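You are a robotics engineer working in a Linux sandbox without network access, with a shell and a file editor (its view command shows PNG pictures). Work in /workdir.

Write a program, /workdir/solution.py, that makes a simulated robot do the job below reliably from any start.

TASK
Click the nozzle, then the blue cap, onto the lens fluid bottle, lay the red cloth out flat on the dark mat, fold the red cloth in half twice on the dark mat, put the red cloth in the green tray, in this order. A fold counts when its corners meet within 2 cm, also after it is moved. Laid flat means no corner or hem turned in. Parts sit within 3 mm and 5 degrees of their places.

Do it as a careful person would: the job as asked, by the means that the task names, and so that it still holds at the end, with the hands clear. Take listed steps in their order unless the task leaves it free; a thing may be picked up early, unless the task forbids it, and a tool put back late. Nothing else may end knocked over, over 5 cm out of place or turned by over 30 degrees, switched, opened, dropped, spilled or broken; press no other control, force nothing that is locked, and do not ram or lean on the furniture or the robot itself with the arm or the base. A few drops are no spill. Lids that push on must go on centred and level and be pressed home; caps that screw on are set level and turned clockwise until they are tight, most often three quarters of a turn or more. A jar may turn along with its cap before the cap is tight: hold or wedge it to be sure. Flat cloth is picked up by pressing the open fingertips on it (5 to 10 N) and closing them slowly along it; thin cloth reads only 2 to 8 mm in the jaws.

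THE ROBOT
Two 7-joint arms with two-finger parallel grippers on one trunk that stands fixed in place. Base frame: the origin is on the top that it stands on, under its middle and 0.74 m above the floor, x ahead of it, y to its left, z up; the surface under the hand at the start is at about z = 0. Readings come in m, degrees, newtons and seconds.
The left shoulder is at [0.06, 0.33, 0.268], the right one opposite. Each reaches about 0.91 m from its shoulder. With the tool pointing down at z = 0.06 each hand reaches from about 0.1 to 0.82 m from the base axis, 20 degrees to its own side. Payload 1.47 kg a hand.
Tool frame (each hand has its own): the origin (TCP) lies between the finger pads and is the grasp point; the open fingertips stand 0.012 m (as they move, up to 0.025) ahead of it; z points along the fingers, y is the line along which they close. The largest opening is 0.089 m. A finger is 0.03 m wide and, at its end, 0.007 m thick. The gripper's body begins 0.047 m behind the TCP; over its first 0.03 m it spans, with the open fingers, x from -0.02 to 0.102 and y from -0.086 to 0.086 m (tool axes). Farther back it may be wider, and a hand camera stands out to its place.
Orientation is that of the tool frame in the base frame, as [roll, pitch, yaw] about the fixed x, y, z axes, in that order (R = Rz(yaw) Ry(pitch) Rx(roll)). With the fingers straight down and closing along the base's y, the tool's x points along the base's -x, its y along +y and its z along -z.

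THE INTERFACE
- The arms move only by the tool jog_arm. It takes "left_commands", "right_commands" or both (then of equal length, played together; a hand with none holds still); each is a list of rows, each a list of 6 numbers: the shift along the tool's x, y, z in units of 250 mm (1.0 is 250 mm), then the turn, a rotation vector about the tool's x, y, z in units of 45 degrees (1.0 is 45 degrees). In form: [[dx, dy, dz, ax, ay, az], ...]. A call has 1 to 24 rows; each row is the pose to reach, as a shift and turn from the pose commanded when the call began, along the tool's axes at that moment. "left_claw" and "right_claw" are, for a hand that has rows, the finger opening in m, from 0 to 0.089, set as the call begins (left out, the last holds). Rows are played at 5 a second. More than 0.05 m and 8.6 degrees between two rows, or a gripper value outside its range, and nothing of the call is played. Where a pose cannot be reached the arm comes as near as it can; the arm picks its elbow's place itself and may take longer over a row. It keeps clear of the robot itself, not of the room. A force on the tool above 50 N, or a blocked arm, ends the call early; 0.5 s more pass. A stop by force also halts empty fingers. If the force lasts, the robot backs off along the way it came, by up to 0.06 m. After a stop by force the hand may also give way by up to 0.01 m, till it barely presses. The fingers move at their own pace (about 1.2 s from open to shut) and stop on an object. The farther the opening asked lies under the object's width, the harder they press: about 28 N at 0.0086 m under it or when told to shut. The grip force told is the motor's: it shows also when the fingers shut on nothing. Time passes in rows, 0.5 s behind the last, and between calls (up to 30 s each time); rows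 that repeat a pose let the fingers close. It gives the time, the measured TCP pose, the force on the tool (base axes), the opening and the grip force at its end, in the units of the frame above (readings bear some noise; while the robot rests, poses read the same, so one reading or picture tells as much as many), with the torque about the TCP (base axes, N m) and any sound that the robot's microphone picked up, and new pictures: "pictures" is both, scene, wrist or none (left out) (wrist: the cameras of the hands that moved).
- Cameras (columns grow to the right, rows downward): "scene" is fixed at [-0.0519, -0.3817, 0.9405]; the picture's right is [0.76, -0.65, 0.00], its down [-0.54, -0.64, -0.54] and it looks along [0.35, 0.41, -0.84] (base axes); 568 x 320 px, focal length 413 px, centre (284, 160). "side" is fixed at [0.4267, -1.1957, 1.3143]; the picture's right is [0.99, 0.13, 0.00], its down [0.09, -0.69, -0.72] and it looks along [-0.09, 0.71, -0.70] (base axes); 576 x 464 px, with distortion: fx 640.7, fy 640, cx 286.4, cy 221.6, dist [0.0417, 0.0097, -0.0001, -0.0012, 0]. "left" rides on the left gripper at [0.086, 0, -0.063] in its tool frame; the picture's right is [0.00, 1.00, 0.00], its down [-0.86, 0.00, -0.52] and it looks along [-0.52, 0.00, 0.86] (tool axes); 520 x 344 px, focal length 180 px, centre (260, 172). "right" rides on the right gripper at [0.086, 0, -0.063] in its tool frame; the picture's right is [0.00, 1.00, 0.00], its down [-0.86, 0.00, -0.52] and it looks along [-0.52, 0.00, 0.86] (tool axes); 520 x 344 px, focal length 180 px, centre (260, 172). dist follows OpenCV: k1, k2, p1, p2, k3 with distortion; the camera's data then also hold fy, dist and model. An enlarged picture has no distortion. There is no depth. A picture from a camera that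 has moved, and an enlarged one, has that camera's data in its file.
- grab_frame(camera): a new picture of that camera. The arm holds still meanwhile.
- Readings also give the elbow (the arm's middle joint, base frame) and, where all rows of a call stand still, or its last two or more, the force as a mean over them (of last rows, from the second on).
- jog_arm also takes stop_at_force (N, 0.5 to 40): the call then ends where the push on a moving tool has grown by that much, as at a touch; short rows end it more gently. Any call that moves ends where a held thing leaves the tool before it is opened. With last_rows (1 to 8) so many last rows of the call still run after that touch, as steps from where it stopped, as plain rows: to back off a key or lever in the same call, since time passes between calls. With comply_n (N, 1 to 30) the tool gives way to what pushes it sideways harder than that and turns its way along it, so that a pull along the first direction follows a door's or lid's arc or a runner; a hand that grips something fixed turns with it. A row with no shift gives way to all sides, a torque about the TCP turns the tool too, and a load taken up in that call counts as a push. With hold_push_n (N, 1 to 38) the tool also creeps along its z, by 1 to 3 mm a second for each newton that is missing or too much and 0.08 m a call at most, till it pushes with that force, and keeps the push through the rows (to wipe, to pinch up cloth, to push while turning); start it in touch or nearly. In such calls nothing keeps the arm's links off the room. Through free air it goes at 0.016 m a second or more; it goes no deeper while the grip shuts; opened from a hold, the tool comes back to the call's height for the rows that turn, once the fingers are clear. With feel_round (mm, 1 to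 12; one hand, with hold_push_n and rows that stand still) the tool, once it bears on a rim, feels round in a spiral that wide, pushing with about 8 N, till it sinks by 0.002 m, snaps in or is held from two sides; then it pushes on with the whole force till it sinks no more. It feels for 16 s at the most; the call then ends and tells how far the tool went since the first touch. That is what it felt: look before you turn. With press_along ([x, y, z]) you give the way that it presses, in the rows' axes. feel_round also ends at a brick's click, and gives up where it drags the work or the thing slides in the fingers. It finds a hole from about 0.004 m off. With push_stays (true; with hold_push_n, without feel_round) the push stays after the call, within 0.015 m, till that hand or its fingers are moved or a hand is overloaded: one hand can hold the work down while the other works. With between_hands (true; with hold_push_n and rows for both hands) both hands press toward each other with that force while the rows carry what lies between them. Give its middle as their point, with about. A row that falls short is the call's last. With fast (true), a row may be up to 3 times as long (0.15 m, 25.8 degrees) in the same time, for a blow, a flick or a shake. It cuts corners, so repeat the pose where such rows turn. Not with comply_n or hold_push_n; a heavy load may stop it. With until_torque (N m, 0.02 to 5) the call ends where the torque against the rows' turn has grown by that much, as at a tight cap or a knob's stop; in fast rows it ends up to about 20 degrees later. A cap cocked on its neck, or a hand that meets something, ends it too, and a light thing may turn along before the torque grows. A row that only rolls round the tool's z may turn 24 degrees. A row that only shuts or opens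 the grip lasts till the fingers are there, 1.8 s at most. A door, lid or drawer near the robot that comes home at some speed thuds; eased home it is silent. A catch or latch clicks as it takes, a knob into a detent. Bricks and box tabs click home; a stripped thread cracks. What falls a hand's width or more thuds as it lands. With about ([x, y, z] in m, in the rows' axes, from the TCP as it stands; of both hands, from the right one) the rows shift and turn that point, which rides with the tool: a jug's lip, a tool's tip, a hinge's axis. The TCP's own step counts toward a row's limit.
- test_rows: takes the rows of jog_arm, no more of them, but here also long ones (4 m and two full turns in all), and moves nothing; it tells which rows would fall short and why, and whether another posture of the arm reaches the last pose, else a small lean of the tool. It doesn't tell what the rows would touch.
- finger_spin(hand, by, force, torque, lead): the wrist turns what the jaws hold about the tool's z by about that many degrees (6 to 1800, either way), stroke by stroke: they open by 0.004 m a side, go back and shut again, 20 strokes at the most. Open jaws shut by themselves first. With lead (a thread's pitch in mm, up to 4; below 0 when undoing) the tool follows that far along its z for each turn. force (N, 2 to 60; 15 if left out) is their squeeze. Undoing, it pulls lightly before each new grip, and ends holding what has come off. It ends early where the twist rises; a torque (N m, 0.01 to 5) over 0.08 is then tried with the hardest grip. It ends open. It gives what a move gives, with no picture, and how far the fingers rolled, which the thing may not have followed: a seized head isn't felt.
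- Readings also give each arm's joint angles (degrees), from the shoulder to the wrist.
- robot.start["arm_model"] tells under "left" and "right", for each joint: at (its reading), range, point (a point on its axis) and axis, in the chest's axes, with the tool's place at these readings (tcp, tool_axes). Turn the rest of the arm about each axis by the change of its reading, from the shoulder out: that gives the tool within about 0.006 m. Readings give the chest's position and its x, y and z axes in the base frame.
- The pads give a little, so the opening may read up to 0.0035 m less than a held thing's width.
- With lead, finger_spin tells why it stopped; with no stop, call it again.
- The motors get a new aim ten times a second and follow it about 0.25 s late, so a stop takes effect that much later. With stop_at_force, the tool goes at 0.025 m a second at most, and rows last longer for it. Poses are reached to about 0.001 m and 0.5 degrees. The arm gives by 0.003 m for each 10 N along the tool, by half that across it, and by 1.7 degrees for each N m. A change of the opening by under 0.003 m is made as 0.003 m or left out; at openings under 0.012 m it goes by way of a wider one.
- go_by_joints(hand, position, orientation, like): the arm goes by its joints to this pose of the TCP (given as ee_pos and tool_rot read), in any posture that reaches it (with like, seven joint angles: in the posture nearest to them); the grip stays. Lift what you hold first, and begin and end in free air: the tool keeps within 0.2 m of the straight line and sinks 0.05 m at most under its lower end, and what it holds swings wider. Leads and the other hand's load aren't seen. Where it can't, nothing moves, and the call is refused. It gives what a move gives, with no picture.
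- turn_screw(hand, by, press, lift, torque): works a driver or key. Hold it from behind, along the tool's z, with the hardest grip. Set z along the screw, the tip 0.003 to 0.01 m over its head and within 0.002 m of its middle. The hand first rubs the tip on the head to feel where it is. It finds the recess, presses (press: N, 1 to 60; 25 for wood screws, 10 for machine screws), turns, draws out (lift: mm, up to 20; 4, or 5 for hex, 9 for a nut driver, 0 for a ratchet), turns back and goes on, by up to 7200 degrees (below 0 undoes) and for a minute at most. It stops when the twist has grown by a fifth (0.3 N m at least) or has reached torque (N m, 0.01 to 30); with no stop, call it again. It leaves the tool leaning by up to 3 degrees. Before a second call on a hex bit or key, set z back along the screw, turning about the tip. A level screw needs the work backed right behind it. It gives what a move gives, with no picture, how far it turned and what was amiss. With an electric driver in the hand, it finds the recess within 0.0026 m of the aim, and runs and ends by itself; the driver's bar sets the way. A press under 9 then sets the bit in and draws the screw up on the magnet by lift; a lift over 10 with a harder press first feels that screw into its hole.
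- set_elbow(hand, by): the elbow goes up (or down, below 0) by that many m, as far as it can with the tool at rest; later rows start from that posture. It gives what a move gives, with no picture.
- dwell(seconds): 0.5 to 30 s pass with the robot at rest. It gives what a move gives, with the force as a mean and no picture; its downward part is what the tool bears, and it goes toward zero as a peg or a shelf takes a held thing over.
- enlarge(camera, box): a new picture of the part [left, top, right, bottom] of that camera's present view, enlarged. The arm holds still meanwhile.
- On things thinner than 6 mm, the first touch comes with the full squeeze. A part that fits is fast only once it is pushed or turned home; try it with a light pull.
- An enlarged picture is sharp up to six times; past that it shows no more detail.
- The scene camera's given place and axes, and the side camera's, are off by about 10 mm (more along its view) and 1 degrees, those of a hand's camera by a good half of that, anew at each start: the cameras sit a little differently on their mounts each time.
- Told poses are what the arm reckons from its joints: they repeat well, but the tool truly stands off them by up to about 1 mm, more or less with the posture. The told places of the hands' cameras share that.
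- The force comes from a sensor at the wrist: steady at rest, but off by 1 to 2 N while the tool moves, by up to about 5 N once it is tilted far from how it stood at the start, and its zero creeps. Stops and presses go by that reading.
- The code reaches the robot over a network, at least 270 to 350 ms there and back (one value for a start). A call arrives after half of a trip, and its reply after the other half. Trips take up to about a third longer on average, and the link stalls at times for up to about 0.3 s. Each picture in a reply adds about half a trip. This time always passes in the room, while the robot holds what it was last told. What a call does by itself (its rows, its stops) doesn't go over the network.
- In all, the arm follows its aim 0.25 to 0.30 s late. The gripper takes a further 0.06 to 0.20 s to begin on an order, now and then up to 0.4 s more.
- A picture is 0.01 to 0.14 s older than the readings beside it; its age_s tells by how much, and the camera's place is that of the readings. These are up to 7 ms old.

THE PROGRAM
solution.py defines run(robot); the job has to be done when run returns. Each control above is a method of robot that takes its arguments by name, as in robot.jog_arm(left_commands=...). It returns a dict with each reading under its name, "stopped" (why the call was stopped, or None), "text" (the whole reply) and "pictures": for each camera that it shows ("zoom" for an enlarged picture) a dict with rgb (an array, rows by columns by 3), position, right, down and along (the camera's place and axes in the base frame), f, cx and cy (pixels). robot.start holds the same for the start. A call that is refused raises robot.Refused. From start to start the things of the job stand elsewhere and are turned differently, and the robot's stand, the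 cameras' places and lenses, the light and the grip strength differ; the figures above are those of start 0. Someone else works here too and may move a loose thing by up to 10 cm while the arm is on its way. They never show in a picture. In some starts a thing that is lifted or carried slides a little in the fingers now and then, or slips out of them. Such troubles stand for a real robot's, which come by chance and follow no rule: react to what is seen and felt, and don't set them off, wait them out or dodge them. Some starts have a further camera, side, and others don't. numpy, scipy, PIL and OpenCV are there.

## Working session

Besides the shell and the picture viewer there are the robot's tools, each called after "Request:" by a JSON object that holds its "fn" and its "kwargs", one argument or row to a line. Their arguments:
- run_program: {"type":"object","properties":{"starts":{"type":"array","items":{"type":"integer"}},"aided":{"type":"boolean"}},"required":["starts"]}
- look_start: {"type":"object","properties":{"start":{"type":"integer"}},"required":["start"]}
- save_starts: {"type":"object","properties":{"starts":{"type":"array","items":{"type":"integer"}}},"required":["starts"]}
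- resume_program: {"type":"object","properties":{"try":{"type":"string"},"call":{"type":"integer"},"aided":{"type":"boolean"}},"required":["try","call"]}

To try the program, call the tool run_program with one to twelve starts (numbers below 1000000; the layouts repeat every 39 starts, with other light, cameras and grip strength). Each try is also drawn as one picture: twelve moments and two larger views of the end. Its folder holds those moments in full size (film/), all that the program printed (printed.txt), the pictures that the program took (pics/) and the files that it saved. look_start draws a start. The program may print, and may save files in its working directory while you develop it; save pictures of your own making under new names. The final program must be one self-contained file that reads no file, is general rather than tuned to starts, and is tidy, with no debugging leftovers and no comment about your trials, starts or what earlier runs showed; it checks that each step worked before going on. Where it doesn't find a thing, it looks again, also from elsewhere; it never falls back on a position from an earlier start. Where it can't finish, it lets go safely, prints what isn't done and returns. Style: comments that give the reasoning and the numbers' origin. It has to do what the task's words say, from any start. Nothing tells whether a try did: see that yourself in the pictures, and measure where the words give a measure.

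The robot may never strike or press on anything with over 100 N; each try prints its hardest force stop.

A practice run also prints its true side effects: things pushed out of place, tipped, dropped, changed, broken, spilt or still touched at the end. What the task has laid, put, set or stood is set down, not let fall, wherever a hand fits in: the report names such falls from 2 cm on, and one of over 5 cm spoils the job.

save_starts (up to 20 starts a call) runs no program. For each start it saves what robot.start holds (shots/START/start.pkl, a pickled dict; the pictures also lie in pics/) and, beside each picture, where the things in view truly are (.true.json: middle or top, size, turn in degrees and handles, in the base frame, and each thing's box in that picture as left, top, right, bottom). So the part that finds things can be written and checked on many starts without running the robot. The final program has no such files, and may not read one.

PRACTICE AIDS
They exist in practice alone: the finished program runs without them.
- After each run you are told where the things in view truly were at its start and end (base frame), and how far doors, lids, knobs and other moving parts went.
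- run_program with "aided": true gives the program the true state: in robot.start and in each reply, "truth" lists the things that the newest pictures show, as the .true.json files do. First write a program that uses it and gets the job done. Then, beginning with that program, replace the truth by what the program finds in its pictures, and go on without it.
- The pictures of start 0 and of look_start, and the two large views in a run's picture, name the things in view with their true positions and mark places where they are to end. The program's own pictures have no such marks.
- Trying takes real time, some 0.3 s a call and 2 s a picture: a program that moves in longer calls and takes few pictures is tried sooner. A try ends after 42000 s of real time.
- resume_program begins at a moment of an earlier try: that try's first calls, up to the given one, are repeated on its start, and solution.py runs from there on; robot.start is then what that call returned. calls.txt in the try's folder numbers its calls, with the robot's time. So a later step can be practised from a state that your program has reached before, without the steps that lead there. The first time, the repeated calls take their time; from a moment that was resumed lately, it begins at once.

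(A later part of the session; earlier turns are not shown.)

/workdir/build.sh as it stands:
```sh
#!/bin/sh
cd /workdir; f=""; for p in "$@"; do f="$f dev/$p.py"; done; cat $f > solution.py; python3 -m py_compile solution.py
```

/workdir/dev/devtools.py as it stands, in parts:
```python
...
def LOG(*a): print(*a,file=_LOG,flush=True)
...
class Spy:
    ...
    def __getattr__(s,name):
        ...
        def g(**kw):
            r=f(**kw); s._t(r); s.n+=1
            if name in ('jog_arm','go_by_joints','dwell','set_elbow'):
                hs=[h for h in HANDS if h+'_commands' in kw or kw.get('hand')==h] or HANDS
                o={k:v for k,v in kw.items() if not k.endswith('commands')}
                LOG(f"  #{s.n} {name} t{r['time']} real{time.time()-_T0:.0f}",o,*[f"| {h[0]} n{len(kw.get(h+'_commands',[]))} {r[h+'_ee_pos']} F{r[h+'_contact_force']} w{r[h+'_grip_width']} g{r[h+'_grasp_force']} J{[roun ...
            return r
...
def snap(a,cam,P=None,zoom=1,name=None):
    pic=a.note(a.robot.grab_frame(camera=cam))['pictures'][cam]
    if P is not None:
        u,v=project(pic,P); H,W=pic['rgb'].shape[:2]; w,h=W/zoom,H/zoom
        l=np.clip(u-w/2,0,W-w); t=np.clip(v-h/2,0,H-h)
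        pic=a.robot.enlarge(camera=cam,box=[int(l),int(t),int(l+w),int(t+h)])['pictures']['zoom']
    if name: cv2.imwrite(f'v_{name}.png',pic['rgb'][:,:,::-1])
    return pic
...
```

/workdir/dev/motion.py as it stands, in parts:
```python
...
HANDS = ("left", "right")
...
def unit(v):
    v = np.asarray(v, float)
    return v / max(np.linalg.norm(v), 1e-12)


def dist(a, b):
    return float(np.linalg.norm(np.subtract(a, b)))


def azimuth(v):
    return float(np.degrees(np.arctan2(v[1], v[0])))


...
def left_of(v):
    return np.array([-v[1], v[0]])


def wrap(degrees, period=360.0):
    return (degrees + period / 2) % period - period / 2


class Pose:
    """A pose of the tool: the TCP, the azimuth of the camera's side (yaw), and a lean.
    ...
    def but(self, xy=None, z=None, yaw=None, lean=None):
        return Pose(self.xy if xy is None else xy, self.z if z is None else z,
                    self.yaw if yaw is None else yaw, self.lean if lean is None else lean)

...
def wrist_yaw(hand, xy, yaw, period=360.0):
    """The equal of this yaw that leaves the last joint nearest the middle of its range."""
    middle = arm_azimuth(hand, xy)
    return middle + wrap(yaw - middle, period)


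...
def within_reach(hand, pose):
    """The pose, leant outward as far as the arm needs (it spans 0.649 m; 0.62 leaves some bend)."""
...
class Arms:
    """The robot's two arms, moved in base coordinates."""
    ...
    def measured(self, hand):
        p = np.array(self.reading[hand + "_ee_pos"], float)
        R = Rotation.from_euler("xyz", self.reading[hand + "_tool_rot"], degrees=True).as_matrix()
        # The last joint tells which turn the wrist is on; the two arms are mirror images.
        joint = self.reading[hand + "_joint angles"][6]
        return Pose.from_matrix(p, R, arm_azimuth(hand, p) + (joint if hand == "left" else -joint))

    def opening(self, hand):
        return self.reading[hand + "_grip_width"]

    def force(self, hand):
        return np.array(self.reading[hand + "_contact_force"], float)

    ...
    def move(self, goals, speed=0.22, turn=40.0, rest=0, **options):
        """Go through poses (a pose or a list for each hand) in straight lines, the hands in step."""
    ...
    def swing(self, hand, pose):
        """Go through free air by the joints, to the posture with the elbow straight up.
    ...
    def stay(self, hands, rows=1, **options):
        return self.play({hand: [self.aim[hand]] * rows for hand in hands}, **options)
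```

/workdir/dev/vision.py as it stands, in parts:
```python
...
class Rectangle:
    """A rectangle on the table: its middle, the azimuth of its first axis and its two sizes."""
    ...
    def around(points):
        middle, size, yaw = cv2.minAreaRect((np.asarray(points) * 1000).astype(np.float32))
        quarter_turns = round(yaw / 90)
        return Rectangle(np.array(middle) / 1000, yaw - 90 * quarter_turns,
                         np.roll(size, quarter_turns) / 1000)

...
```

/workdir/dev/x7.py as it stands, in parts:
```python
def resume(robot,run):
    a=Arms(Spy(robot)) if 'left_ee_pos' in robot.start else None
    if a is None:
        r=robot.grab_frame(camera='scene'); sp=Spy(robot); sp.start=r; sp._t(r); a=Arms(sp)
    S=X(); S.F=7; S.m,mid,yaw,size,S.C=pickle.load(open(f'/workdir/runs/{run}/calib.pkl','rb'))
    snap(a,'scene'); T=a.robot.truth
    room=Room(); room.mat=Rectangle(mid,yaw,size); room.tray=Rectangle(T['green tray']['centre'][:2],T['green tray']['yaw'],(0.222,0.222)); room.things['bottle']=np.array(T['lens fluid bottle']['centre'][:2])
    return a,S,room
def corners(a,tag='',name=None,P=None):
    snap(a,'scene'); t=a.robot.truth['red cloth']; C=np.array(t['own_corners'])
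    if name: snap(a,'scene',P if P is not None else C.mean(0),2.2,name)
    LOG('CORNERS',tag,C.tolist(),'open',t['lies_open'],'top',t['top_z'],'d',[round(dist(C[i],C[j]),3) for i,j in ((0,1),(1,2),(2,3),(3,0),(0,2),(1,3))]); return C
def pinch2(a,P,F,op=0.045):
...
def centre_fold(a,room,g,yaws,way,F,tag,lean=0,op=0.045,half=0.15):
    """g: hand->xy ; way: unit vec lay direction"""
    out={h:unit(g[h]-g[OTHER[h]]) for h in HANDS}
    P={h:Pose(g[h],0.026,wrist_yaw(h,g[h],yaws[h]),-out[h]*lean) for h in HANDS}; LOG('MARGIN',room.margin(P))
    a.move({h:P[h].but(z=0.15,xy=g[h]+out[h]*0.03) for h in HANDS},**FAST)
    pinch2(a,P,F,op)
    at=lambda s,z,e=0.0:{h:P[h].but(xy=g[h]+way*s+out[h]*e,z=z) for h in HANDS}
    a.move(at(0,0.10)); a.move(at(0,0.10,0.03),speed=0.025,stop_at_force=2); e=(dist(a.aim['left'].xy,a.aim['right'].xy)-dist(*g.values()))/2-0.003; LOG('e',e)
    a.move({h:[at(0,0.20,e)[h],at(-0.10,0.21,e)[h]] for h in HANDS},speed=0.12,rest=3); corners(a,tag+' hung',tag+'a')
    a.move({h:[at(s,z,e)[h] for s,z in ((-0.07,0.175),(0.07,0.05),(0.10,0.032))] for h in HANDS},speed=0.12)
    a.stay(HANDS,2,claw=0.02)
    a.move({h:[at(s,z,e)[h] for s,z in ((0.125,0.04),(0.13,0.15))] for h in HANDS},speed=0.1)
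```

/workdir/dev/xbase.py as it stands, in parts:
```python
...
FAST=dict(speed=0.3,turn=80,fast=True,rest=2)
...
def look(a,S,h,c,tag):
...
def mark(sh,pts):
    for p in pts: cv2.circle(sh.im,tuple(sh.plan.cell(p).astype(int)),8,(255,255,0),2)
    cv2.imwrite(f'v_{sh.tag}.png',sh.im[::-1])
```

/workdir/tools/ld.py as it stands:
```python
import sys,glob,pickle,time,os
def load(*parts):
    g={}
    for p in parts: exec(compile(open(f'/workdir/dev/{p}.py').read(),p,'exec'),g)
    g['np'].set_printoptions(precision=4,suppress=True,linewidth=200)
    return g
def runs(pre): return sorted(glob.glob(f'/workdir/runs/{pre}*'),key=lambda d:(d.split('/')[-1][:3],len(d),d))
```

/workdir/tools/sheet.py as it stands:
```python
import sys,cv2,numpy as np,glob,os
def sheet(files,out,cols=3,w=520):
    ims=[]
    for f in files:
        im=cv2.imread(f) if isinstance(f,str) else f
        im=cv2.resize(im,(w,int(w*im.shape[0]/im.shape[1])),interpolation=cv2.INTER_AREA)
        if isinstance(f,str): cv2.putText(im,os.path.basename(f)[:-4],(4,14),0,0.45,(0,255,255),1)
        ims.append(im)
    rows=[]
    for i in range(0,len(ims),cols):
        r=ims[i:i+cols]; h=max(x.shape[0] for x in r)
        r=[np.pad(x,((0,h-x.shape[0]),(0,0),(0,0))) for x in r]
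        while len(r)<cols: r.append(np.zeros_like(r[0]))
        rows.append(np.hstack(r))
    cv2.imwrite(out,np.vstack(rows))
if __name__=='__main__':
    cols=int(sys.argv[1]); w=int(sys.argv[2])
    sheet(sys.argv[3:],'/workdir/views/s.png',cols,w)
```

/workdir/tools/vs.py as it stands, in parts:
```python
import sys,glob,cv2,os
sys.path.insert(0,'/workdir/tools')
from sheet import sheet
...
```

Request:
{"fn": "resume_program", "kwargs": {
  "try": "013_start2",
  "call": 154,
  "aided": true
}}

```text
start 2: the program ran to its end; ended at 360 s after 27 calls; force stops 0; side effects: none; picture: runs/015_start2/film.png
truly, at the start (base frame, m): lens fluid bottle middle [0.338, -0.168, 0.037], turned -85.0 degrees; white dropper nozzle middle [0.229, -0.148, 0.014], turned 170.0 degrees; blue dropper cap middle [0.201, -0.196, 0.01], turned -138.0 degrees; red cloth middle [0.278, -0.351, 0.017], its own corners [[0.198, -0.278, 0.005], [0.236, -0.343, 0.001], [0.272, -0.481, 0.001], [0.382, -0.324, 0.003]], 29% lying open; dark mat top [0.405, 0.13, 0.0], turned 90.0 degrees; cloth tray top [0.564, -0.263, 0.004], turned -82.0 degrees; green tray middle [0.564, -0.263, 0.011], turned -82.0 degrees; pegged wooden platter middle [0.305, -0.67, 0.019], turned -90.0 degrees; window handle middle [0.779, -0.594, 0.537], turned to 0.0 degrees (shut 0.0, open 90.0)
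truly, at the end (base frame, m): lens fluid bottle middle [0.338, -0.168, 0.037], turned -85.0 degrees; white dropper nozzle middle [0.229, -0.148, 0.014], turned 170.0 degrees; blue dropper cap middle [0.201, -0.196, 0.01], turned -138.0 degrees; red cloth middle [0.402, 0.155, 0.004], its own corners [[0.333, 0.101, 0.001], [0.358, 0.108, 0.004], [0.332, 0.09, 0.004], [0.334, 0.09, 0.015]], 26% lying open; dark mat top [0.405, 0.13, 0.0], turned 90.0 degrees; cloth tray top [0.564, -0.263, 0.004], turned -82.0 degrees; green tray middle [0.564, -0.263, 0.011], turned -82.0 degrees
truly, parts that move: window handle turns from 0 (shut) to 90 (open) degrees: 0 at the start, 0 to 0 on the way, 0 at the end
```

```bash
cd /workdir; d=$(ls -d runs/015*); cut -c1-250 $d/log.txt | head -14;  grep -vE "^  #" $d/log.txt | cut -c1-250;  python3 tools/sheet.py 2 500 $d/v_*.png
```

```text
  #2 go_by_joints t307.9 real4 {'hand': 'left', 'position': [0.4, 0.25, 0.3], 'orientation': [180.0, 0.0, -20.000000000000004], 'like': [13.240519915187207, -20.52155273165186, 0.0, 128.6358530530227, 0.0, 75.0, -6.759480084812793]} | l n0 [0.4, 0.25
  #3 go_by_joints t309.3 real6 {'hand': 'right', 'position': [0.33, -0.2, 0.3], 'orientation': [180.0, 0.0, 29.999999999999993], 'like': [25.709953780811265, -28.956698183176226, 0.0, 138.06336855766756, 0.0, 75.0, -4.290046219188735]} | r n0 [0.3299
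MARGIN -0.05560989378642794
  #4 jog_arm t312.6 real8 {'fast': True} | l n12 [0.4969, 0.1146, 0.149] F[0.2, 0.2, -0.3] w0.0887 g0.0 J[16, 9, 10, 120, -2, 52, 29] | r n12 [0.3255, 0.1116, 0.1503] F[0.8, 0.0, -0.4] w0.0887 g0.2 J[51, 13, 8, 114, -2, 53, -120] stops so far: 2
  #5 jog_arm t315.8 real10 {'left_claw': 0.045, 'right_claw': 0.045} | l n3 [0.4661, 0.1141, 0.0441] F[-0.2, 0.1, 0.0] w0.0448 g0.1 J[-31, 32, 60, 128, -42, 43, 58] | r n3 [0.355, 0.1124, 0.0459] F[0.7, 0.0, -0.1] w0.0448 g0.1 J[52, 26, 5, 114, -3, 4
  #6 jog_arm t317.8 real16 {'stop_at_force': 3} | l n7 [0.4668, 0.1138, 0.0248] F[0.5, 0.4, 0.9] w0.0452 g0.1 J[-28, 34, 56, 128, -44, 41, 60] stops so far: 2 / stopped in row 6 (left hand): the force on the tool changed by as much as was asked; the 
  #7 jog_arm t319.9 real24 {'stop_at_force': 3} | r n7 [0.3553, 0.1131, 0.0258] F[0.7, 0.2, 0.9] w0.0448 g0.1 J[51, 29, 5, 114, -4, 37, -122] stops so far: 2 / stopped in row 6 (right hand): the force on the tool changed by as much as was asked; the 
  #8 jog_arm t321.4 real31 {'hold_push_n': 9} | l n3 [0.4681, 0.113, 0.0246] F[-1.0, 0.5, 10.6] w0.0456 g1.8 J[-28, 34, 55, 127, -45, 41, 60] stops so far: 2
  #9 jog_arm t324.1 real49 {'hold_push_n': 9, 'left_claw': 0.0055} | l n2 [0.4683, 0.1119, 0.0261] F[-0.2, -0.1, 10.2] w0.0047 g3.2 J[-28, 34, 56, 127, -44, 41, 60] stops so far: 2
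  #10 jog_arm t326.3 real65 {'hold_push_n': 35} | r n3 [0.358, 0.1177, 0.0186] F[1.5, 1.4, 15.0] w0.0488 g5.5 J[51, 30, 5, 113, -4, 36, -122] stops so far: 2
  #11 jog_arm t327.9 real77 {'hold_push_n': 35, 'right_claw': 0.0055} | r n2 [0.3602, 0.1192, 0.0167] F[-1.3, -4.3, 32.7] w0.0445 g18.9 J[51, 31, 5, 113, -4, 35, -122] stops so far: 2
  #12 jog_arm t333.8 real122 {'left_claw': 0.0, 'right_claw': 0.0} | l n1 [0.4681, 0.1119, 0.0261] F[-0.5, 0.5, 10.0] w0.0047 g3.1 J[-28, 34, 56, 127, -44, 41, 60] | r n1 [0.3601, 0.1193, 0.0108] F[1.6, 0.6, 21.4] w0.0543 g16.0 J[51, 32, 5, 113, -5, 
  #13 jog_arm t335.6 real135 {} | l n4 [0.4666, 0.1141, 0.0548] F[0.0, 0.1, -0.3] w0.0025 g28.2 J[-35, 33, 64, 128, -43, 46, 59] | r n4 [0.3552, 0.1125, 0.0381] F[0.3, -0.1, -0.5] w0.0239 g0.7 J[50, 28, 6, 114, -4, 39, -122] stops so far: 2 / stopped
PINCH {'left': 9, 'right': 35} 0.045 [(0.0047, 3.1), (0.0445, 18.9)] [(0.0047, 3.1), (0.0543, 16.0)] [(0.0025, 28.2), (0.0239, 0.7)]
MARGIN -0.05560989378642794
PINCH {'left': 9, 'right': 35} 0.045 [(0.0047, 3.1), (0.0445, 18.9)] [(0.0047, 3.1), (0.0543, 16.0)] [(0.0025, 28.2), (0.0239, 0.7)]
e -0.0022363553377887134
CORNERS f2 hung [[0.343, 0.041, 0.056], [0.353, 0.043, 0.054], [0.346, 0.022, 0.053], [0.346, 0.014, 0.059]] open 0.07 top 0.202 d [0.01, 0.022, 0.01, 0.027, 0.019, 0.03]
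LOOK 2 (344, 520, 3) area 0.25 open 0.26 top 0.021 [[0.333, 0.101, 0.001], [0.358, 0.108, 0.004], [0.332, 0.09, 0.004], [0.334, 0.09, 0.015]] [(None, 97), (None, 92), (None, 80), (2, 104)]
CORNERS fold2 [[0.333, 0.101, 0.001], [0.358, 0.108, 0.004], [0.332, 0.09, 0.004], [0.334, 0.09, 0.015]] open 0.26 top 0.021 d [0.026, 0.032, 0.011, 0.018, 0.011, 0.032]
```

View /workdir/views/s.png

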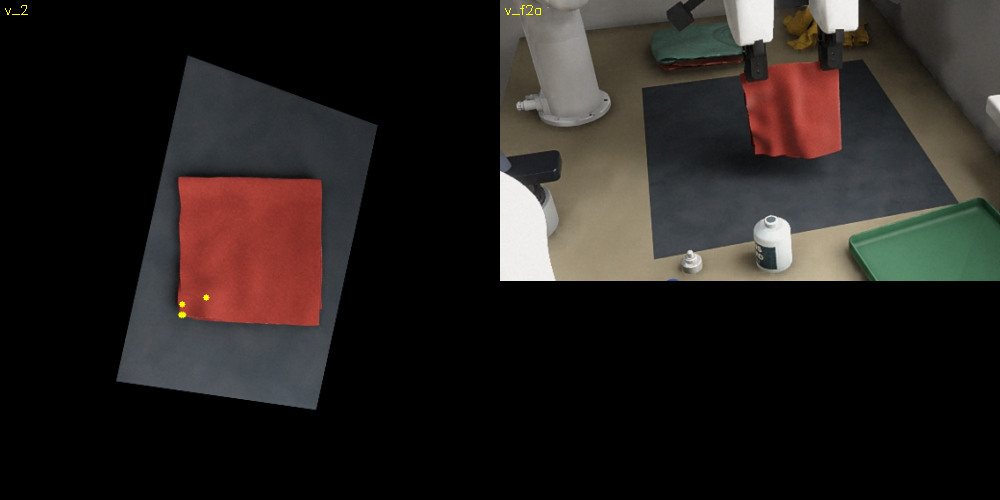

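```bash
cd /workdir
python3 - <<'E'
s=open('dev/devtools.py').read()
s=s.replace("if not k.endswith('commands')}","if not k.endswith('commands') and k not in ('like','orientation','position')}")
open('dev/devtools.py','w').write(s)
E
cat > dev/r7.py <<'E'
def trial(a,h,xy,name,op,pre=0,depth=0,lean=(0,0),yaw=180,steps=(0.0055,)):
    P=Pose(xy,0.026,wrist_yaw(h,xy,yaw),lean); st=lambda:(round(a.measured(h).z,4),a.opening(h),a.reading[h+'_grasp_force'],a.force(h)[2])
    a.move({h:P.but(z=0.12)},**FAST); C0=np.array(a.robot.truth['red cloth']['own_corners'])
    a.move({h:P.but(z=0.04)},claw=op,rest=2); a.move({h:P.but(z=0.01)},speed=0.025,stop_at_force=3); L=[st()]
    if pre: a.stay([h],3,hold_push_n=pre); L.append(st())
    if depth: a.move({h:a.aim[h].but(z=a.aim[h].z-depth)},rest=1); L.append(st())
    for w in steps: a.stay([h],2,claw=w,**({'hold_push_n':pre} if pre else {})); L.append(st())
    a.move({h:P.but(z=0.04)},claw=0.0,rest=1); a.move({h:P.but(z=0.055)},rest=1); L.append(st()); snap(a,'scene',(*xy,0.02),6,name)
    LOG('TRIAL',name,[tuple(map(float,x)) for x in L],(np.array(a.robot.truth['red cloth']['own_corners'])-C0)[:,1])
    a.move({h:P.but(z=0.032)}); a.move({h:P.but(z=0.01)},speed=0.025,stop_at_force=3); a.stay([h],3,claw=op+0.015,hold_push_n=max(pre,6)); a.move({h:P.but(z=0.12)},rest=1); snap(a,'scene')
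def run(robot):
    a,S,room=resume(robot,'012_start2')
    a.swing('left',Pose((0.35,0.42),0.3,0)); a.swing('right',Pose((0.33,-0.2),0.3,30))
    trial(a,'right',(0.354,0.112),'0pre14',0.045,pre=14)
    trial(a,'right',(0.354,0.199),'1op35pre25',0.035,pre=25)
    trial(a,'right',(0.354,0.025),'2depth4',0.045,depth=0.004,steps=(0.03,0.015,0.0055))
E
./build.sh motion vision space clothsee devtools xbase x7 r7
```

```text
(no output)
```

Request:
{"fn": "resume_program", "kwargs": {
  "try": "013_start2",
  "call": 154,
  "aided": true
}}

```text
start 2: the program ran to its end; ended at 375 s after 47 calls; force stops 0; side effects: none; picture: runs/016_start2/film.png
truly, at the start (base frame, m): lens fluid bottle middle [0.338, -0.168, 0.037], turned -85.0 degrees; white dropper nozzle middle [0.229, -0.148, 0.014], turned 170.0 degrees; blue dropper cap middle [0.201, -0.196, 0.01], turned -138.0 degrees; red cloth middle [0.278, -0.351, 0.017], its own corners [[0.198, -0.278, 0.005], [0.236, -0.343, 0.001], [0.272, -0.481, 0.001], [0.382, -0.324, 0.003]], 29% lying open; dark mat top [0.405, 0.13, 0.0], turned 90.0 degrees; cloth tray top [0.564, -0.263, 0.004], turned -82.0 degrees; green tray middle [0.564, -0.263, 0.011], turned -82.0 degrees; pegged wooden platter middle [0.305, -0.67, 0.019], turned -90.0 degrees; window handle middle [0.779, -0.594, 0.537], turned to 0.0 degrees (shut 0.0, open 90.0)
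truly, at the end (base frame, m): lens fluid bottle middle [0.338, -0.168, 0.037], turned -85.0 degrees; white dropper nozzle middle [0.229, -0.148, 0.014], turned 170.0 degrees; blue dropper cap middle [0.201, -0.196, 0.01], turned -138.0 degrees; red cloth middle [0.389, 0.113, 0.003], its own corners [[0.31, 0.249, 0.005], [0.313, 0.246, 0.003], [0.322, -0.021, 0.001], [0.324, -0.009, 0.009]], 48% lying open; dark mat top [0.405, 0.13, 0.0], turned 90.0 degrees; cloth tray top [0.564, -0.263, 0.004], turned -82.0 degrees; folded green t-shirt middle [0.305, 0.501, 0.03], turned -89.0 degrees; folded orange t-shirt middle [0.311, 0.506, 0.01], turned -91.0 degrees; small yellow t-shirt middle [0.589, 0.52, 0.035], its own corners (two of the hem, then the upper outer ends) [[0.491, 0.498, 0.002], [0.581, 0.484, 0.001], [0.66, 0.449, 0.001], [0.554, 0.618, 0.001]], the middle of its top edge [0.686, 0.559, 0.008], 23% lying open; green tray middle [0.564, -0.263, 0.011], turned -82.0 degrees
truly, parts that move: window handle turns from 0 (shut) to 90 (open) degrees: 0 at the start, 0 to 0 on the way, 0 at the end
```

```bash
cd /workdir && d=$(ls -d runs/016*); grep -vE "^  #" $d/log.txt | cut -c1-300;  python3 tools/sheet.py 3 450 $d/v_*.png
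```

```text
TRIAL 0pre14 [(0.0255, 0.0452, 0.1, 1.0), (0.0252, 0.0448, 2.3, 13.2), (0.0267, 0.0065, 2.4, 15.1), (0.055, 0.0021, 26.1, -0.3)] [-0.027 -0.017  0.013  0.032]
TRIAL 1op35pre25 [(0.0267, 0.0348, 0.0, 1.3), (0.0263, 0.0359, 2.8, 21.4), (0.0266, 0.0051, 5.9, 23.6), (0.0494, 0.0015, 28.2, -0.1)] [-0.022 -0.017  0.014  0.014]
TRIAL 2depth4 [(0.0256, 0.0452, 0.2, 1.3), (0.0251, 0.0456, 1.5, 8.3), (0.0268, 0.0276, 1.0, 9.2), (0.027, 0.0131, 2.5, 11.5), (0.0269, 0.0097, 17.5, 10.9), (0.0546, 0.0029, 27.9, -0.2)] [0.005 0.005 0.029 0.012]
```

View /workdir/views/s.png

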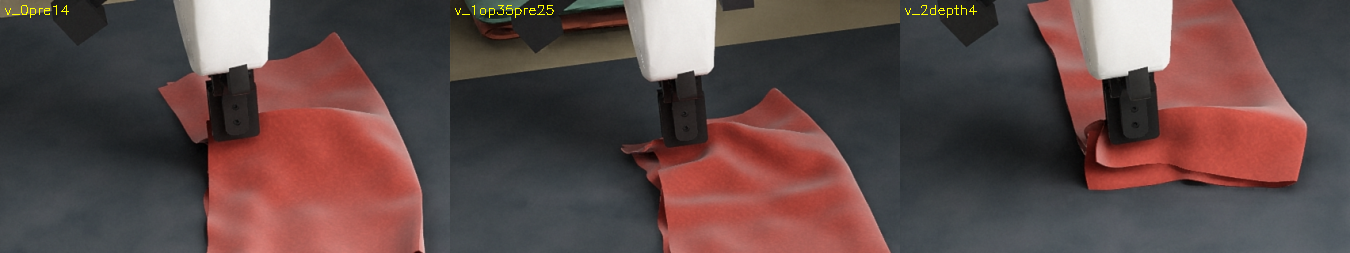

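```bash
cd /workdir
python3 - <<'E'
s=open('dev/x7.py').read()
s=s.replace("a.move({h:[at(s,z,e)[h] for s,z in ((-0.07,0.175),(0.07,0.05),(0.10,0.032))] for h in HANDS},speed=0.12)","a.move({h:[at(s,z,e)[h] for s,z in ((-0.09,0.172),(-0.02,0.14),(0.09,0.05),(0.11,0.032))] for h in HANDS},speed=0.12)")
s=s.replace("((0.125,0.04),(0.13,0.15))","((0.135,0.04),(0.14,0.15))")
s+='''
def to_tray(a,room,g,back,F,op,half=0.15):
    """g grip xy, back = unit vec from grip toward the tail"""
    h='right'; yaw=wrist_yaw(h,g,azimuth(back)+90,180); P=Pose(g,0.03,yaw)
    a.swing('left',Pose((0.35,0.42),0.3,0)); a.move({h:P.but(z=0.15)},**FAST)
    pinch2(a,{h:P},{h:F},op)
    t=room.tray; way=max([t.axes[0],t.axes[1],-t.axes[0],-t.axes[1]],key=lambda w:-w@back); turn=wrap(azimuth(way)-azimuth(-back))
    a.move({h:[P.but(xy=g+back*0.05,z=0.15),P.but(xy=g+back*0.07,z=0.22)]},speed=0.1,rest=2); corners(a,'lifted','t0')
    at=lambda s,z:within_reach(h,Pose(t.middle+way*s,z,yaw+turn))
    a.move({h:[P.but(xy=g+back*0.07,z=0.30),at(-0.10,0.30),at(-0.10,0.21)]},speed=0.15,rest=3); corners(a,'over','t1')
    a.move({h:[at(s,z) for s,z in ((-0.09,0.16),(-0.03,0.125),(0.04,0.05),(0.05,0.036))]},speed=0.1)
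    a.stay([h],2,claw=0.025); a.move({h:[at(0.07,0.045),at(0.07,0.15)]},speed=0.1)
'''
open('dev/x7.py','w').write(s)
E
cat > dev/r7.py <<'E'
def run(robot):
    a,S,room=resume(robot,'012_start2')
    a.swing('left',Pose((0.40,0.25),0.3,-20)); a.swing('right',Pose((0.33,-0.2),0.3,30))
    r=Rectangle((0.4053+0.004,0.1127),1.0,(0.146,0.30)); u=r.axes[0]; g={'left':r.middle+u*(r.size[0]/2-0.013),'right':r.middle-u*(r.size[0]/2-0.013)}
    centre_fold(a,room,g,{'left':azimuth(u),'right':azimuth(-u)},left_of(u),{'left':12,'right':15},'f2',lean=6)
    sh=look(a,S,'left',r.middle,'2'); C=corners(a,'fold2'); LOG('CALL',a.robot.n)
    r=Rectangle.around(sh.line); v=r.axes[1]
    to_tray(a,room,r.middle+v*(r.size[1]/2-0.028),-v,15,0.045)
    sh=look(a,S,'right',room.tray.middle,'3'); C=corners(a,'tray')
E
./build.sh motion vision space clothsee devtools xbase x7 r7
```

```text
(no output)
```

Request:
{"fn": "resume_program", "kwargs": {
  "try": "013_start2",
  "call": 154,
  "aided": true
}}

```text
start 2: the program ran to its end; ended at 403 s after 52 calls; force stops 0; side effects: none; picture: runs/017_start2/film.png
truly, at the start (base frame, m): lens fluid bottle middle [0.338, -0.168, 0.037], turned -85.0 degrees; white dropper nozzle middle [0.229, -0.148, 0.014], turned 170.0 degrees; blue dropper cap middle [0.201, -0.196, 0.01], turned -138.0 degrees; red cloth middle [0.278, -0.351, 0.017], its own corners [[0.198, -0.278, 0.005], [0.236, -0.343, 0.001], [0.272, -0.481, 0.001], [0.382, -0.324, 0.003]], 29% lying open; dark mat top [0.405, 0.13, 0.0], turned 90.0 degrees; cloth tray top [0.564, -0.263, 0.004], turned -82.0 degrees; green tray middle [0.564, -0.263, 0.011], turned -82.0 degrees; pegged wooden platter middle [0.305, -0.67, 0.019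], turned -90.0 degrees; window handle middle [0.779, -0.594, 0.537], turned to 0.0 degrees (shut 0.0, open 90.0)
truly, at the end (base frame, m): lens fluid bottle middle [0.338, -0.168, 0.037], turned -85.0 degrees; white dropper nozzle middle [0.229, -0.148, 0.014], turned 170.0 degrees; blue dropper cap middle [0.201, -0.196, 0.01], turned -138.0 degrees; red cloth middle [0.562, -0.252, 0.009], its own corners [[0.505, -0.333, 0.005], [0.523, -0.341, 0.006], [0.497, -0.323, 0.005], [0.507, -0.318, 0.008]], 26% lying open; dark mat top [0.405, 0.13, 0.0], turned 90.0 degrees; cloth tray top [0.564, -0.263, 0.004], turned -82.0 degrees; folded green t-shirt middle [0.305, 0.501, 0.03], turned -89.0 degrees; folded orange t-shirt middle [0.311, 0.506, 0.01], turned -91.0 degrees; green tray middle [0.564, -0.263, 0.011], turned -82.0 degrees; small yellow t-shirt middle [0.589, 0.52, 0.035], its own corners (two of the hem, then the upper outer ends) [[0.491, 0.498, 0.002], [0.581, 0.484, 0.001], [0.66, 0.449, 0.001], [0.554, 0.618, 0.001]], the middle of its top edge [0.686, 0.559, 0.008], 23% lying open
truly, parts that move: window handle turns from 0 (shut) to 90 (open) degrees: 0 at the start, 0 to 0 on the way, 0 at the end
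```

```bash
cd /workdir && d=$(ls -d runs/017*); grep -vE "^  #" $d/log.txt | cut -c1-300;  python3 tools/sheet.py 3 450 $d/v_{f2a,t0,t1,2,3}.png
```

```text
MARGIN -0.01753761333950924
PINCH {'left': 12, 'right': 15} 0.045 [(0.0047, 4.5), (0.0044, 14.1)] [(0.0047, 4.5), (0.0036, 27.9)] [(0.0047, 3.4), (0.0036, 27.7)]
e 0.01035901444267089
CORNERS f2 hung [[0.306, 0.026, 0.058], [0.321, 0.031, 0.053], [0.325, 0.003, 0.052], [0.324, -0.002, 0.057]] open 0.08 top 0.197 d [0.017, 0.028, 0.007, 0.033, 0.03, 0.033]
LOOK 2 (344, 520, 3) area 0.26 open 0.27 top 0.022 [[0.305, 0.105, 0.001], [0.322, 0.089, 0.001], [0.322, 0.09, 0.002], [0.324, 0.092, 0.006]] [(None, 91), (None, 90), (None, 88), (0, 144), (2, 151)]
CORNERS fold2 [[0.305, 0.105, 0.001], [0.322, 0.089, 0.001], [0.322, 0.09, 0.002], [0.324, 0.092, 0.006]] open 0.27 top 0.022 d [0.023, 0.001, 0.005, 0.024, 0.023, 0.006]
CALL 27
PINCH {'right': 15} 0.045 [(0.0032, 2.0)] [(0.0025, 28.0)] [(0.0025, 28.1)]
CORNERS lifted [[0.315, 0.148, 0.063], [0.319, 0.149, 0.069], [0.31, 0.117, 0.103], [0.32, 0.109, 0.11]] open 0.08 top 0.221 d [0.007, 0.048, 0.015, 0.061, 0.051, 0.057]
CORNERS over [[0.511, -0.363, 0.051], [0.515, -0.363, 0.058], [0.508, -0.396, 0.091], [0.521, -0.405, 0.098]] open 0.08 top 0.21 d [0.008, 0.047, 0.017, 0.064, 0.052, 0.058]
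LOOK 3 (344, 520, 3) area 0.25 open 0.26 top 0.033 [[0.505, -0.333, 0.005], [0.523, -0.341, 0.006], [0.497, -0.323, 0.005], [0.507, -0.318, 0.008]] [(1, 156), (None, 99), (None, 84), (None, 94), (0, 153)]
CORNERS tray [[0.505, -0.333, 0.005], [0.523, -0.341, 0.006], [0.497, -0.323, 0.005], [0.507, -0.318, 0.008]] open 0.26 top 0.033 d [0.02, 0.032, 0.012, 0.015, 0.013, 0.028]
```

View /workdir/views/s.png

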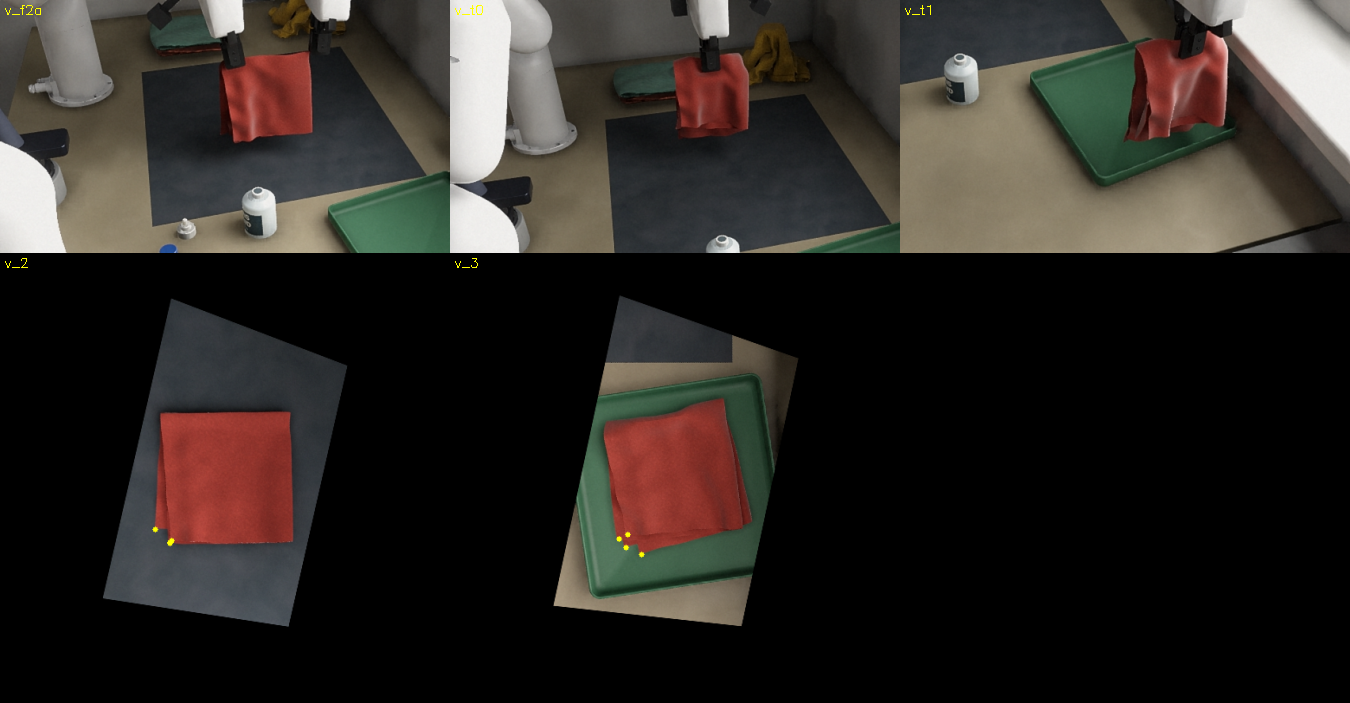

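```bash
cd /workdir
cat > dev/r7.py <<'E'
def cycle(a,S,room,name,where,inside,closing,F,op,lean=0):
    sh=look(a,S,'left',np.array(a.robot.truth['red cloth']['centre'][:2]),name); C=corners(a,'before')[:,:2].mean(0)
    r=Rectangle.around(sh.line); K=r.corners(); k=int(np.argmin(np.linalg.norm(K-C,axis=1))); O=K[(k+2)%4]; E=K[(k+1)%4] if K[(k+1)%4][1]>K[(k+3)%4][1] else K[(k+3)%4]
    p={'edge':(O+E)/2,'O':O,'stack':C}[where]; back=unit(r.middle-p); g=p+back*inside; L=2*dist(p,r.middle); mark(sh,[g])
    h='right'; yaw=wrist_yaw(h,g,azimuth(back)+(90 if closing=='along' else 0),180); P=Pose(g,0.03,yaw,back*lean)
    a.swing('left',Pose((0.35,0.42),0.3,0)); a.move({h:P.but(z=0.15)},**FAST)
    pinch2(a,{h:P},{h:F},op)
    a.move({h:[P.but(xy=g+back*0.05,z=0.15),P.but(xy=g+back*(L+0.02),z=L+0.07)]},speed=0.1,rest=2); corners(a,name+' lifted',name+'h')
    at=lambda s,z:P.but(xy=p+back*s,z=z)
    a.move({h:[at(s,z) for s,z in ((L+0.01,L+0.015),(L-0.05,L-0.02),(0.04,0.05),(0.03,0.034))]},speed=0.1)
    a.stay([h],2,claw=0.025); a.move({h:[at(0.005,0.045),at(0.005,0.15)]},speed=0.1); corners(a,name+' laid')
def run(robot):
    a,S,room=resume(robot,'012_start2')
    cycle(a,S,room,'0','edge',0.016,'along',12,0.05)
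    cycle(a,S,room,'1','edge',0.028,'along',25,0.035)
    cycle(a,S,room,'2','O',0.02,'along',15,0.045)
    cycle(a,S,room,'3','O',0.028,'across',15,0.04)
    cycle(a,S,room,'4','stack',0.028,'across',22,0.036)
    look(a,S,'left',np.array(a.robot.truth['red cloth']['centre'][:2]),'5')
E
./build.sh motion vision space clothsee devtools xbase x7 r7
```

```text
(no output)
```

Request:
{"fn": "resume_program", "kwargs": {
  "try": "017_start2",
  "call": 181,
  "aided": true
}}

```text
start 2: the program ran to its end; ended at 569 s after 114 calls; force stops 0; side effects: none; picture: runs/018_start2/film.png
truly, at the start (base frame, m): lens fluid bottle middle [0.338, -0.168, 0.037], turned -85.0 degrees; white dropper nozzle middle [0.229, -0.148, 0.014], turned 170.0 degrees; blue dropper cap middle [0.201, -0.196, 0.01], turned -138.0 degrees; red cloth middle [0.278, -0.351, 0.017], its own corners [[0.198, -0.278, 0.005], [0.236, -0.343, 0.001], [0.272, -0.481, 0.001], [0.382, -0.324, 0.003]], 29% lying open; dark mat top [0.405, 0.13, 0.0], turned 90.0 degrees; cloth tray top [0.564, -0.263, 0.004], turned -82.0 degrees; green tray middle [0.564, -0.263, 0.011], turned -82.0 degrees; pegged wooden platter middle [0.305, -0.67, 0.019], turned -90.0 degrees; window handle middle [0.779, -0.594, 0.537], turned to 0.0 degrees (shut 0.0, open 90.0)
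truly, at the end (base frame, m): lens fluid bottle middle [0.338, -0.168, 0.037], turned -85.0 degrees; white dropper nozzle middle [0.229, -0.148, 0.014], turned 170.0 degrees; blue dropper cap middle [0.201, -0.196, 0.01], turned -138.0 degrees; red cloth middle [0.417, 0.188, 0.014], its own corners [[0.345, 0.176, 0.001], [0.471, 0.19, 0.001], [0.405, 0.109, 0.001], [0.432, 0.167, 0.011]], 21% lying open; dark mat top [0.405, 0.13, 0.0], turned 90.0 degrees; cloth tray top [0.564, -0.263, 0.004], turned -82.0 degrees; green tray middle [0.564, -0.263, 0.011], turned -82.0 degrees; folded green t-shirt middle [0.305, 0.501, 0.03], turned -89.0 degrees
truly, parts that move: window handle turns from 0 (shut) to 90 (open) degrees: 0 at the start, 0 to 0 on the way, 0 at the end
```

```bash
cd /workdir && d=$(ls -d runs/018*); grep -E "^(PINCH|CORNERS [0-9])" $d/log.txt | cut -c1-300;  python3 tools/sheet.py 6 260 $d/v_?.png $d/v_?h.png
```

```text
PINCH {'right': 12} 0.05 [(0.0072, 7.5)] [(0.0072, 7.6)] [(0.0032, 27.8)]
CORNERS 0 lifted [[0.32, 0.072, 0.061], [0.325, 0.073, 0.06], [0.33, 0.038, 0.06], [0.349, 0.03, 0.072]] open 0.08 top 0.21 d [0.005, 0.035, 0.024, 0.052, 0.035, 0.051]
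CORNERS 0 laid [[0.309, 0.104, 0.001], [0.321, 0.085, 0.001], [0.325, 0.083, 0.003], [0.34, 0.102, 0.004]] open 0.26 top 0.036 d [0.022, 0.005, 0.024, 0.031, 0.026, 0.026]
PINCH {'right': 25} 0.035 [(0.0076, 5.5)] [(0.0076, 5.6)] [(0.0021, 24.2)]
CORNERS 1 lifted [[0.313, 0.028, 0.051], [0.445, 0.093, 0.001], [0.427, -0.002, 0.001], [0.333, 0.026, 0.11]] open 0.15 top 0.224 d [0.155, 0.097, 0.147, 0.062, 0.128, 0.17]
CORNERS 1 laid [[0.318, 0.071, 0.001], [0.443, 0.113, 0.001], [0.464, 0.009, 0.001], [0.322, 0.128, 0.003]] open 0.32 top 0.032 d [0.132, 0.106, 0.185, 0.057, 0.159, 0.122]
PINCH {'right': 15} 0.045 [(0.0051, 2.8)] [(0.0, 20.4)] [(0.0, 20.7)]
CORNERS 2 lifted [[0.318, 0.071, 0.001], [0.443, 0.113, 0.001], [0.464, 0.009, 0.001], [0.322, 0.128, 0.003]] open 0.32 top 0.032 d [0.132, 0.106, 0.185, 0.057, 0.159, 0.122]
CORNERS 2 laid [[0.318, 0.071, 0.001], [0.443, 0.113, 0.001], [0.464, 0.009, 0.001], [0.322, 0.128, 0.003]] open 0.32 top 0.032 d [0.132, 0.106, 0.185, 0.057, 0.159, 0.122]
PINCH {'right': 15} 0.04 [(0.0061, 0.1)] [(0.0, 22.3)] [(0.0, 21.7)]
CORNERS 3 lifted [[0.318, 0.071, 0.001], [0.443, 0.113, 0.001], [0.464, 0.009, 0.001], [0.322, 0.128, 0.003]] open 0.32 top 0.032 d [0.132, 0.106, 0.185, 0.057, 0.159, 0.122]
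CORNERS 3 laid [[0.318, 0.071, 0.001], [0.443, 0.113, 0.001], [0.464, 0.009, 0.001], [0.322, 0.128, 0.003]] open 0.32 top 0.032 d [0.132, 0.106, 0.185, 0.057, 0.159, 0.122]
PINCH {'right': 22} 0.036 [(0.0047, 9.1)] [(0.0025, 27.9)] [(0.0025, 28.5)]
CORNERS 4 lifted [[0.347, 0.178, 0.001], [0.471, 0.189, 0.001], [0.402, 0.179, 0.048], [0.428, 0.204, 0.085]] open 0.19 top 0.164 d [0.124, 0.084, 0.052, 0.12, 0.072, 0.096]
CORNERS 4 laid [[0.345, 0.176, 0.001], [0.471, 0.19, 0.001], [0.405, 0.109, 0.001], [0.432, 0.167, 0.011]] open 0.21 top 0.057 d [0.127, 0.104, 0.065, 0.088, 0.09, 0.046]
```

View /workdir/views/s.png

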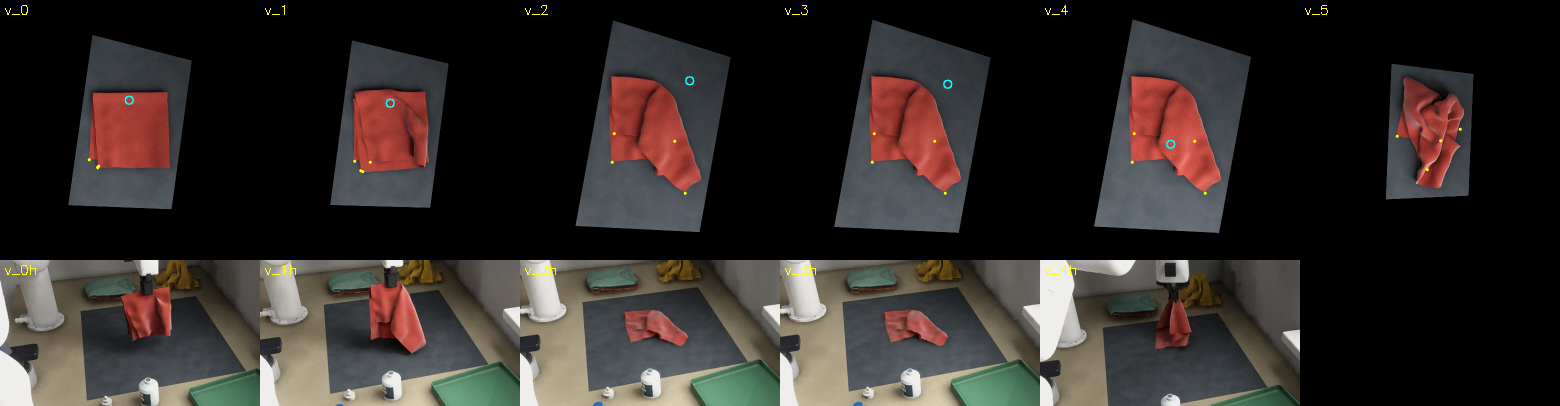

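```bash
cd /workdir
cat > tools/plan.py <<'E'
import sys; sys.path.insert(0,'/workdir/tools')
from ld import *; g=load('motion','vision'); globals().update(g); import json
ims=[]
for s in range(39):
    T={}
    for f in glob.glob(f'/workdir/shots/{s}/pics/*.true.json'):
        d=json.load(open(f))
        for t in (d if isinstance(d,list) else d.get('things',d)): T[t['name']]=t
    im=np.full((220,160,3),235,np.uint8); px=lambda p:(int(p[0]*200+5),int((0.55-p[1])*200))
    poly=lambda r,c:cv2.fillPoly(im,[np.array([px(p) for p in r.corners()])],c)
    m=T['dark mat']; poly(Rectangle((m.get('top') or m.get('centre'))[:2],0,(0.45,0.5)),(70,70,70))
    t=T.get('green tray'); 
    if t: poly(Rectangle(t['centre'][:2],t['yaw'],(0.222,0.222)),(80,160,80))
    for n,c,r in (('red cloth',(60,60,220),12),('lens fluid bottle',(0,200,255),5),('white dropper nozzle',(255,0,255),3),('blue dropper cap',(255,0,0),3)):
        if n in T: cv2.circle(im,px(T[n]['centre']),r,c,-1)
    for y in (0.33,-0.33): cv2.circle(im,px((0.06,y)),10,(0,0,0),1)
    cv2.putText(im,str(s),(2,12),0,0.45,(0,0,0),1); ims.append(np.pad(im,((1,1),(1,1),(0,0))))
ims.append(ims[0]*0)
cv2.imwrite('/workdir/views/s.png',np.vstack([np.hstack(ims[i:i+10]) for i in range(0,40,10)]))
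E
python3 tools/plan.py
```

```text
(no output)
```

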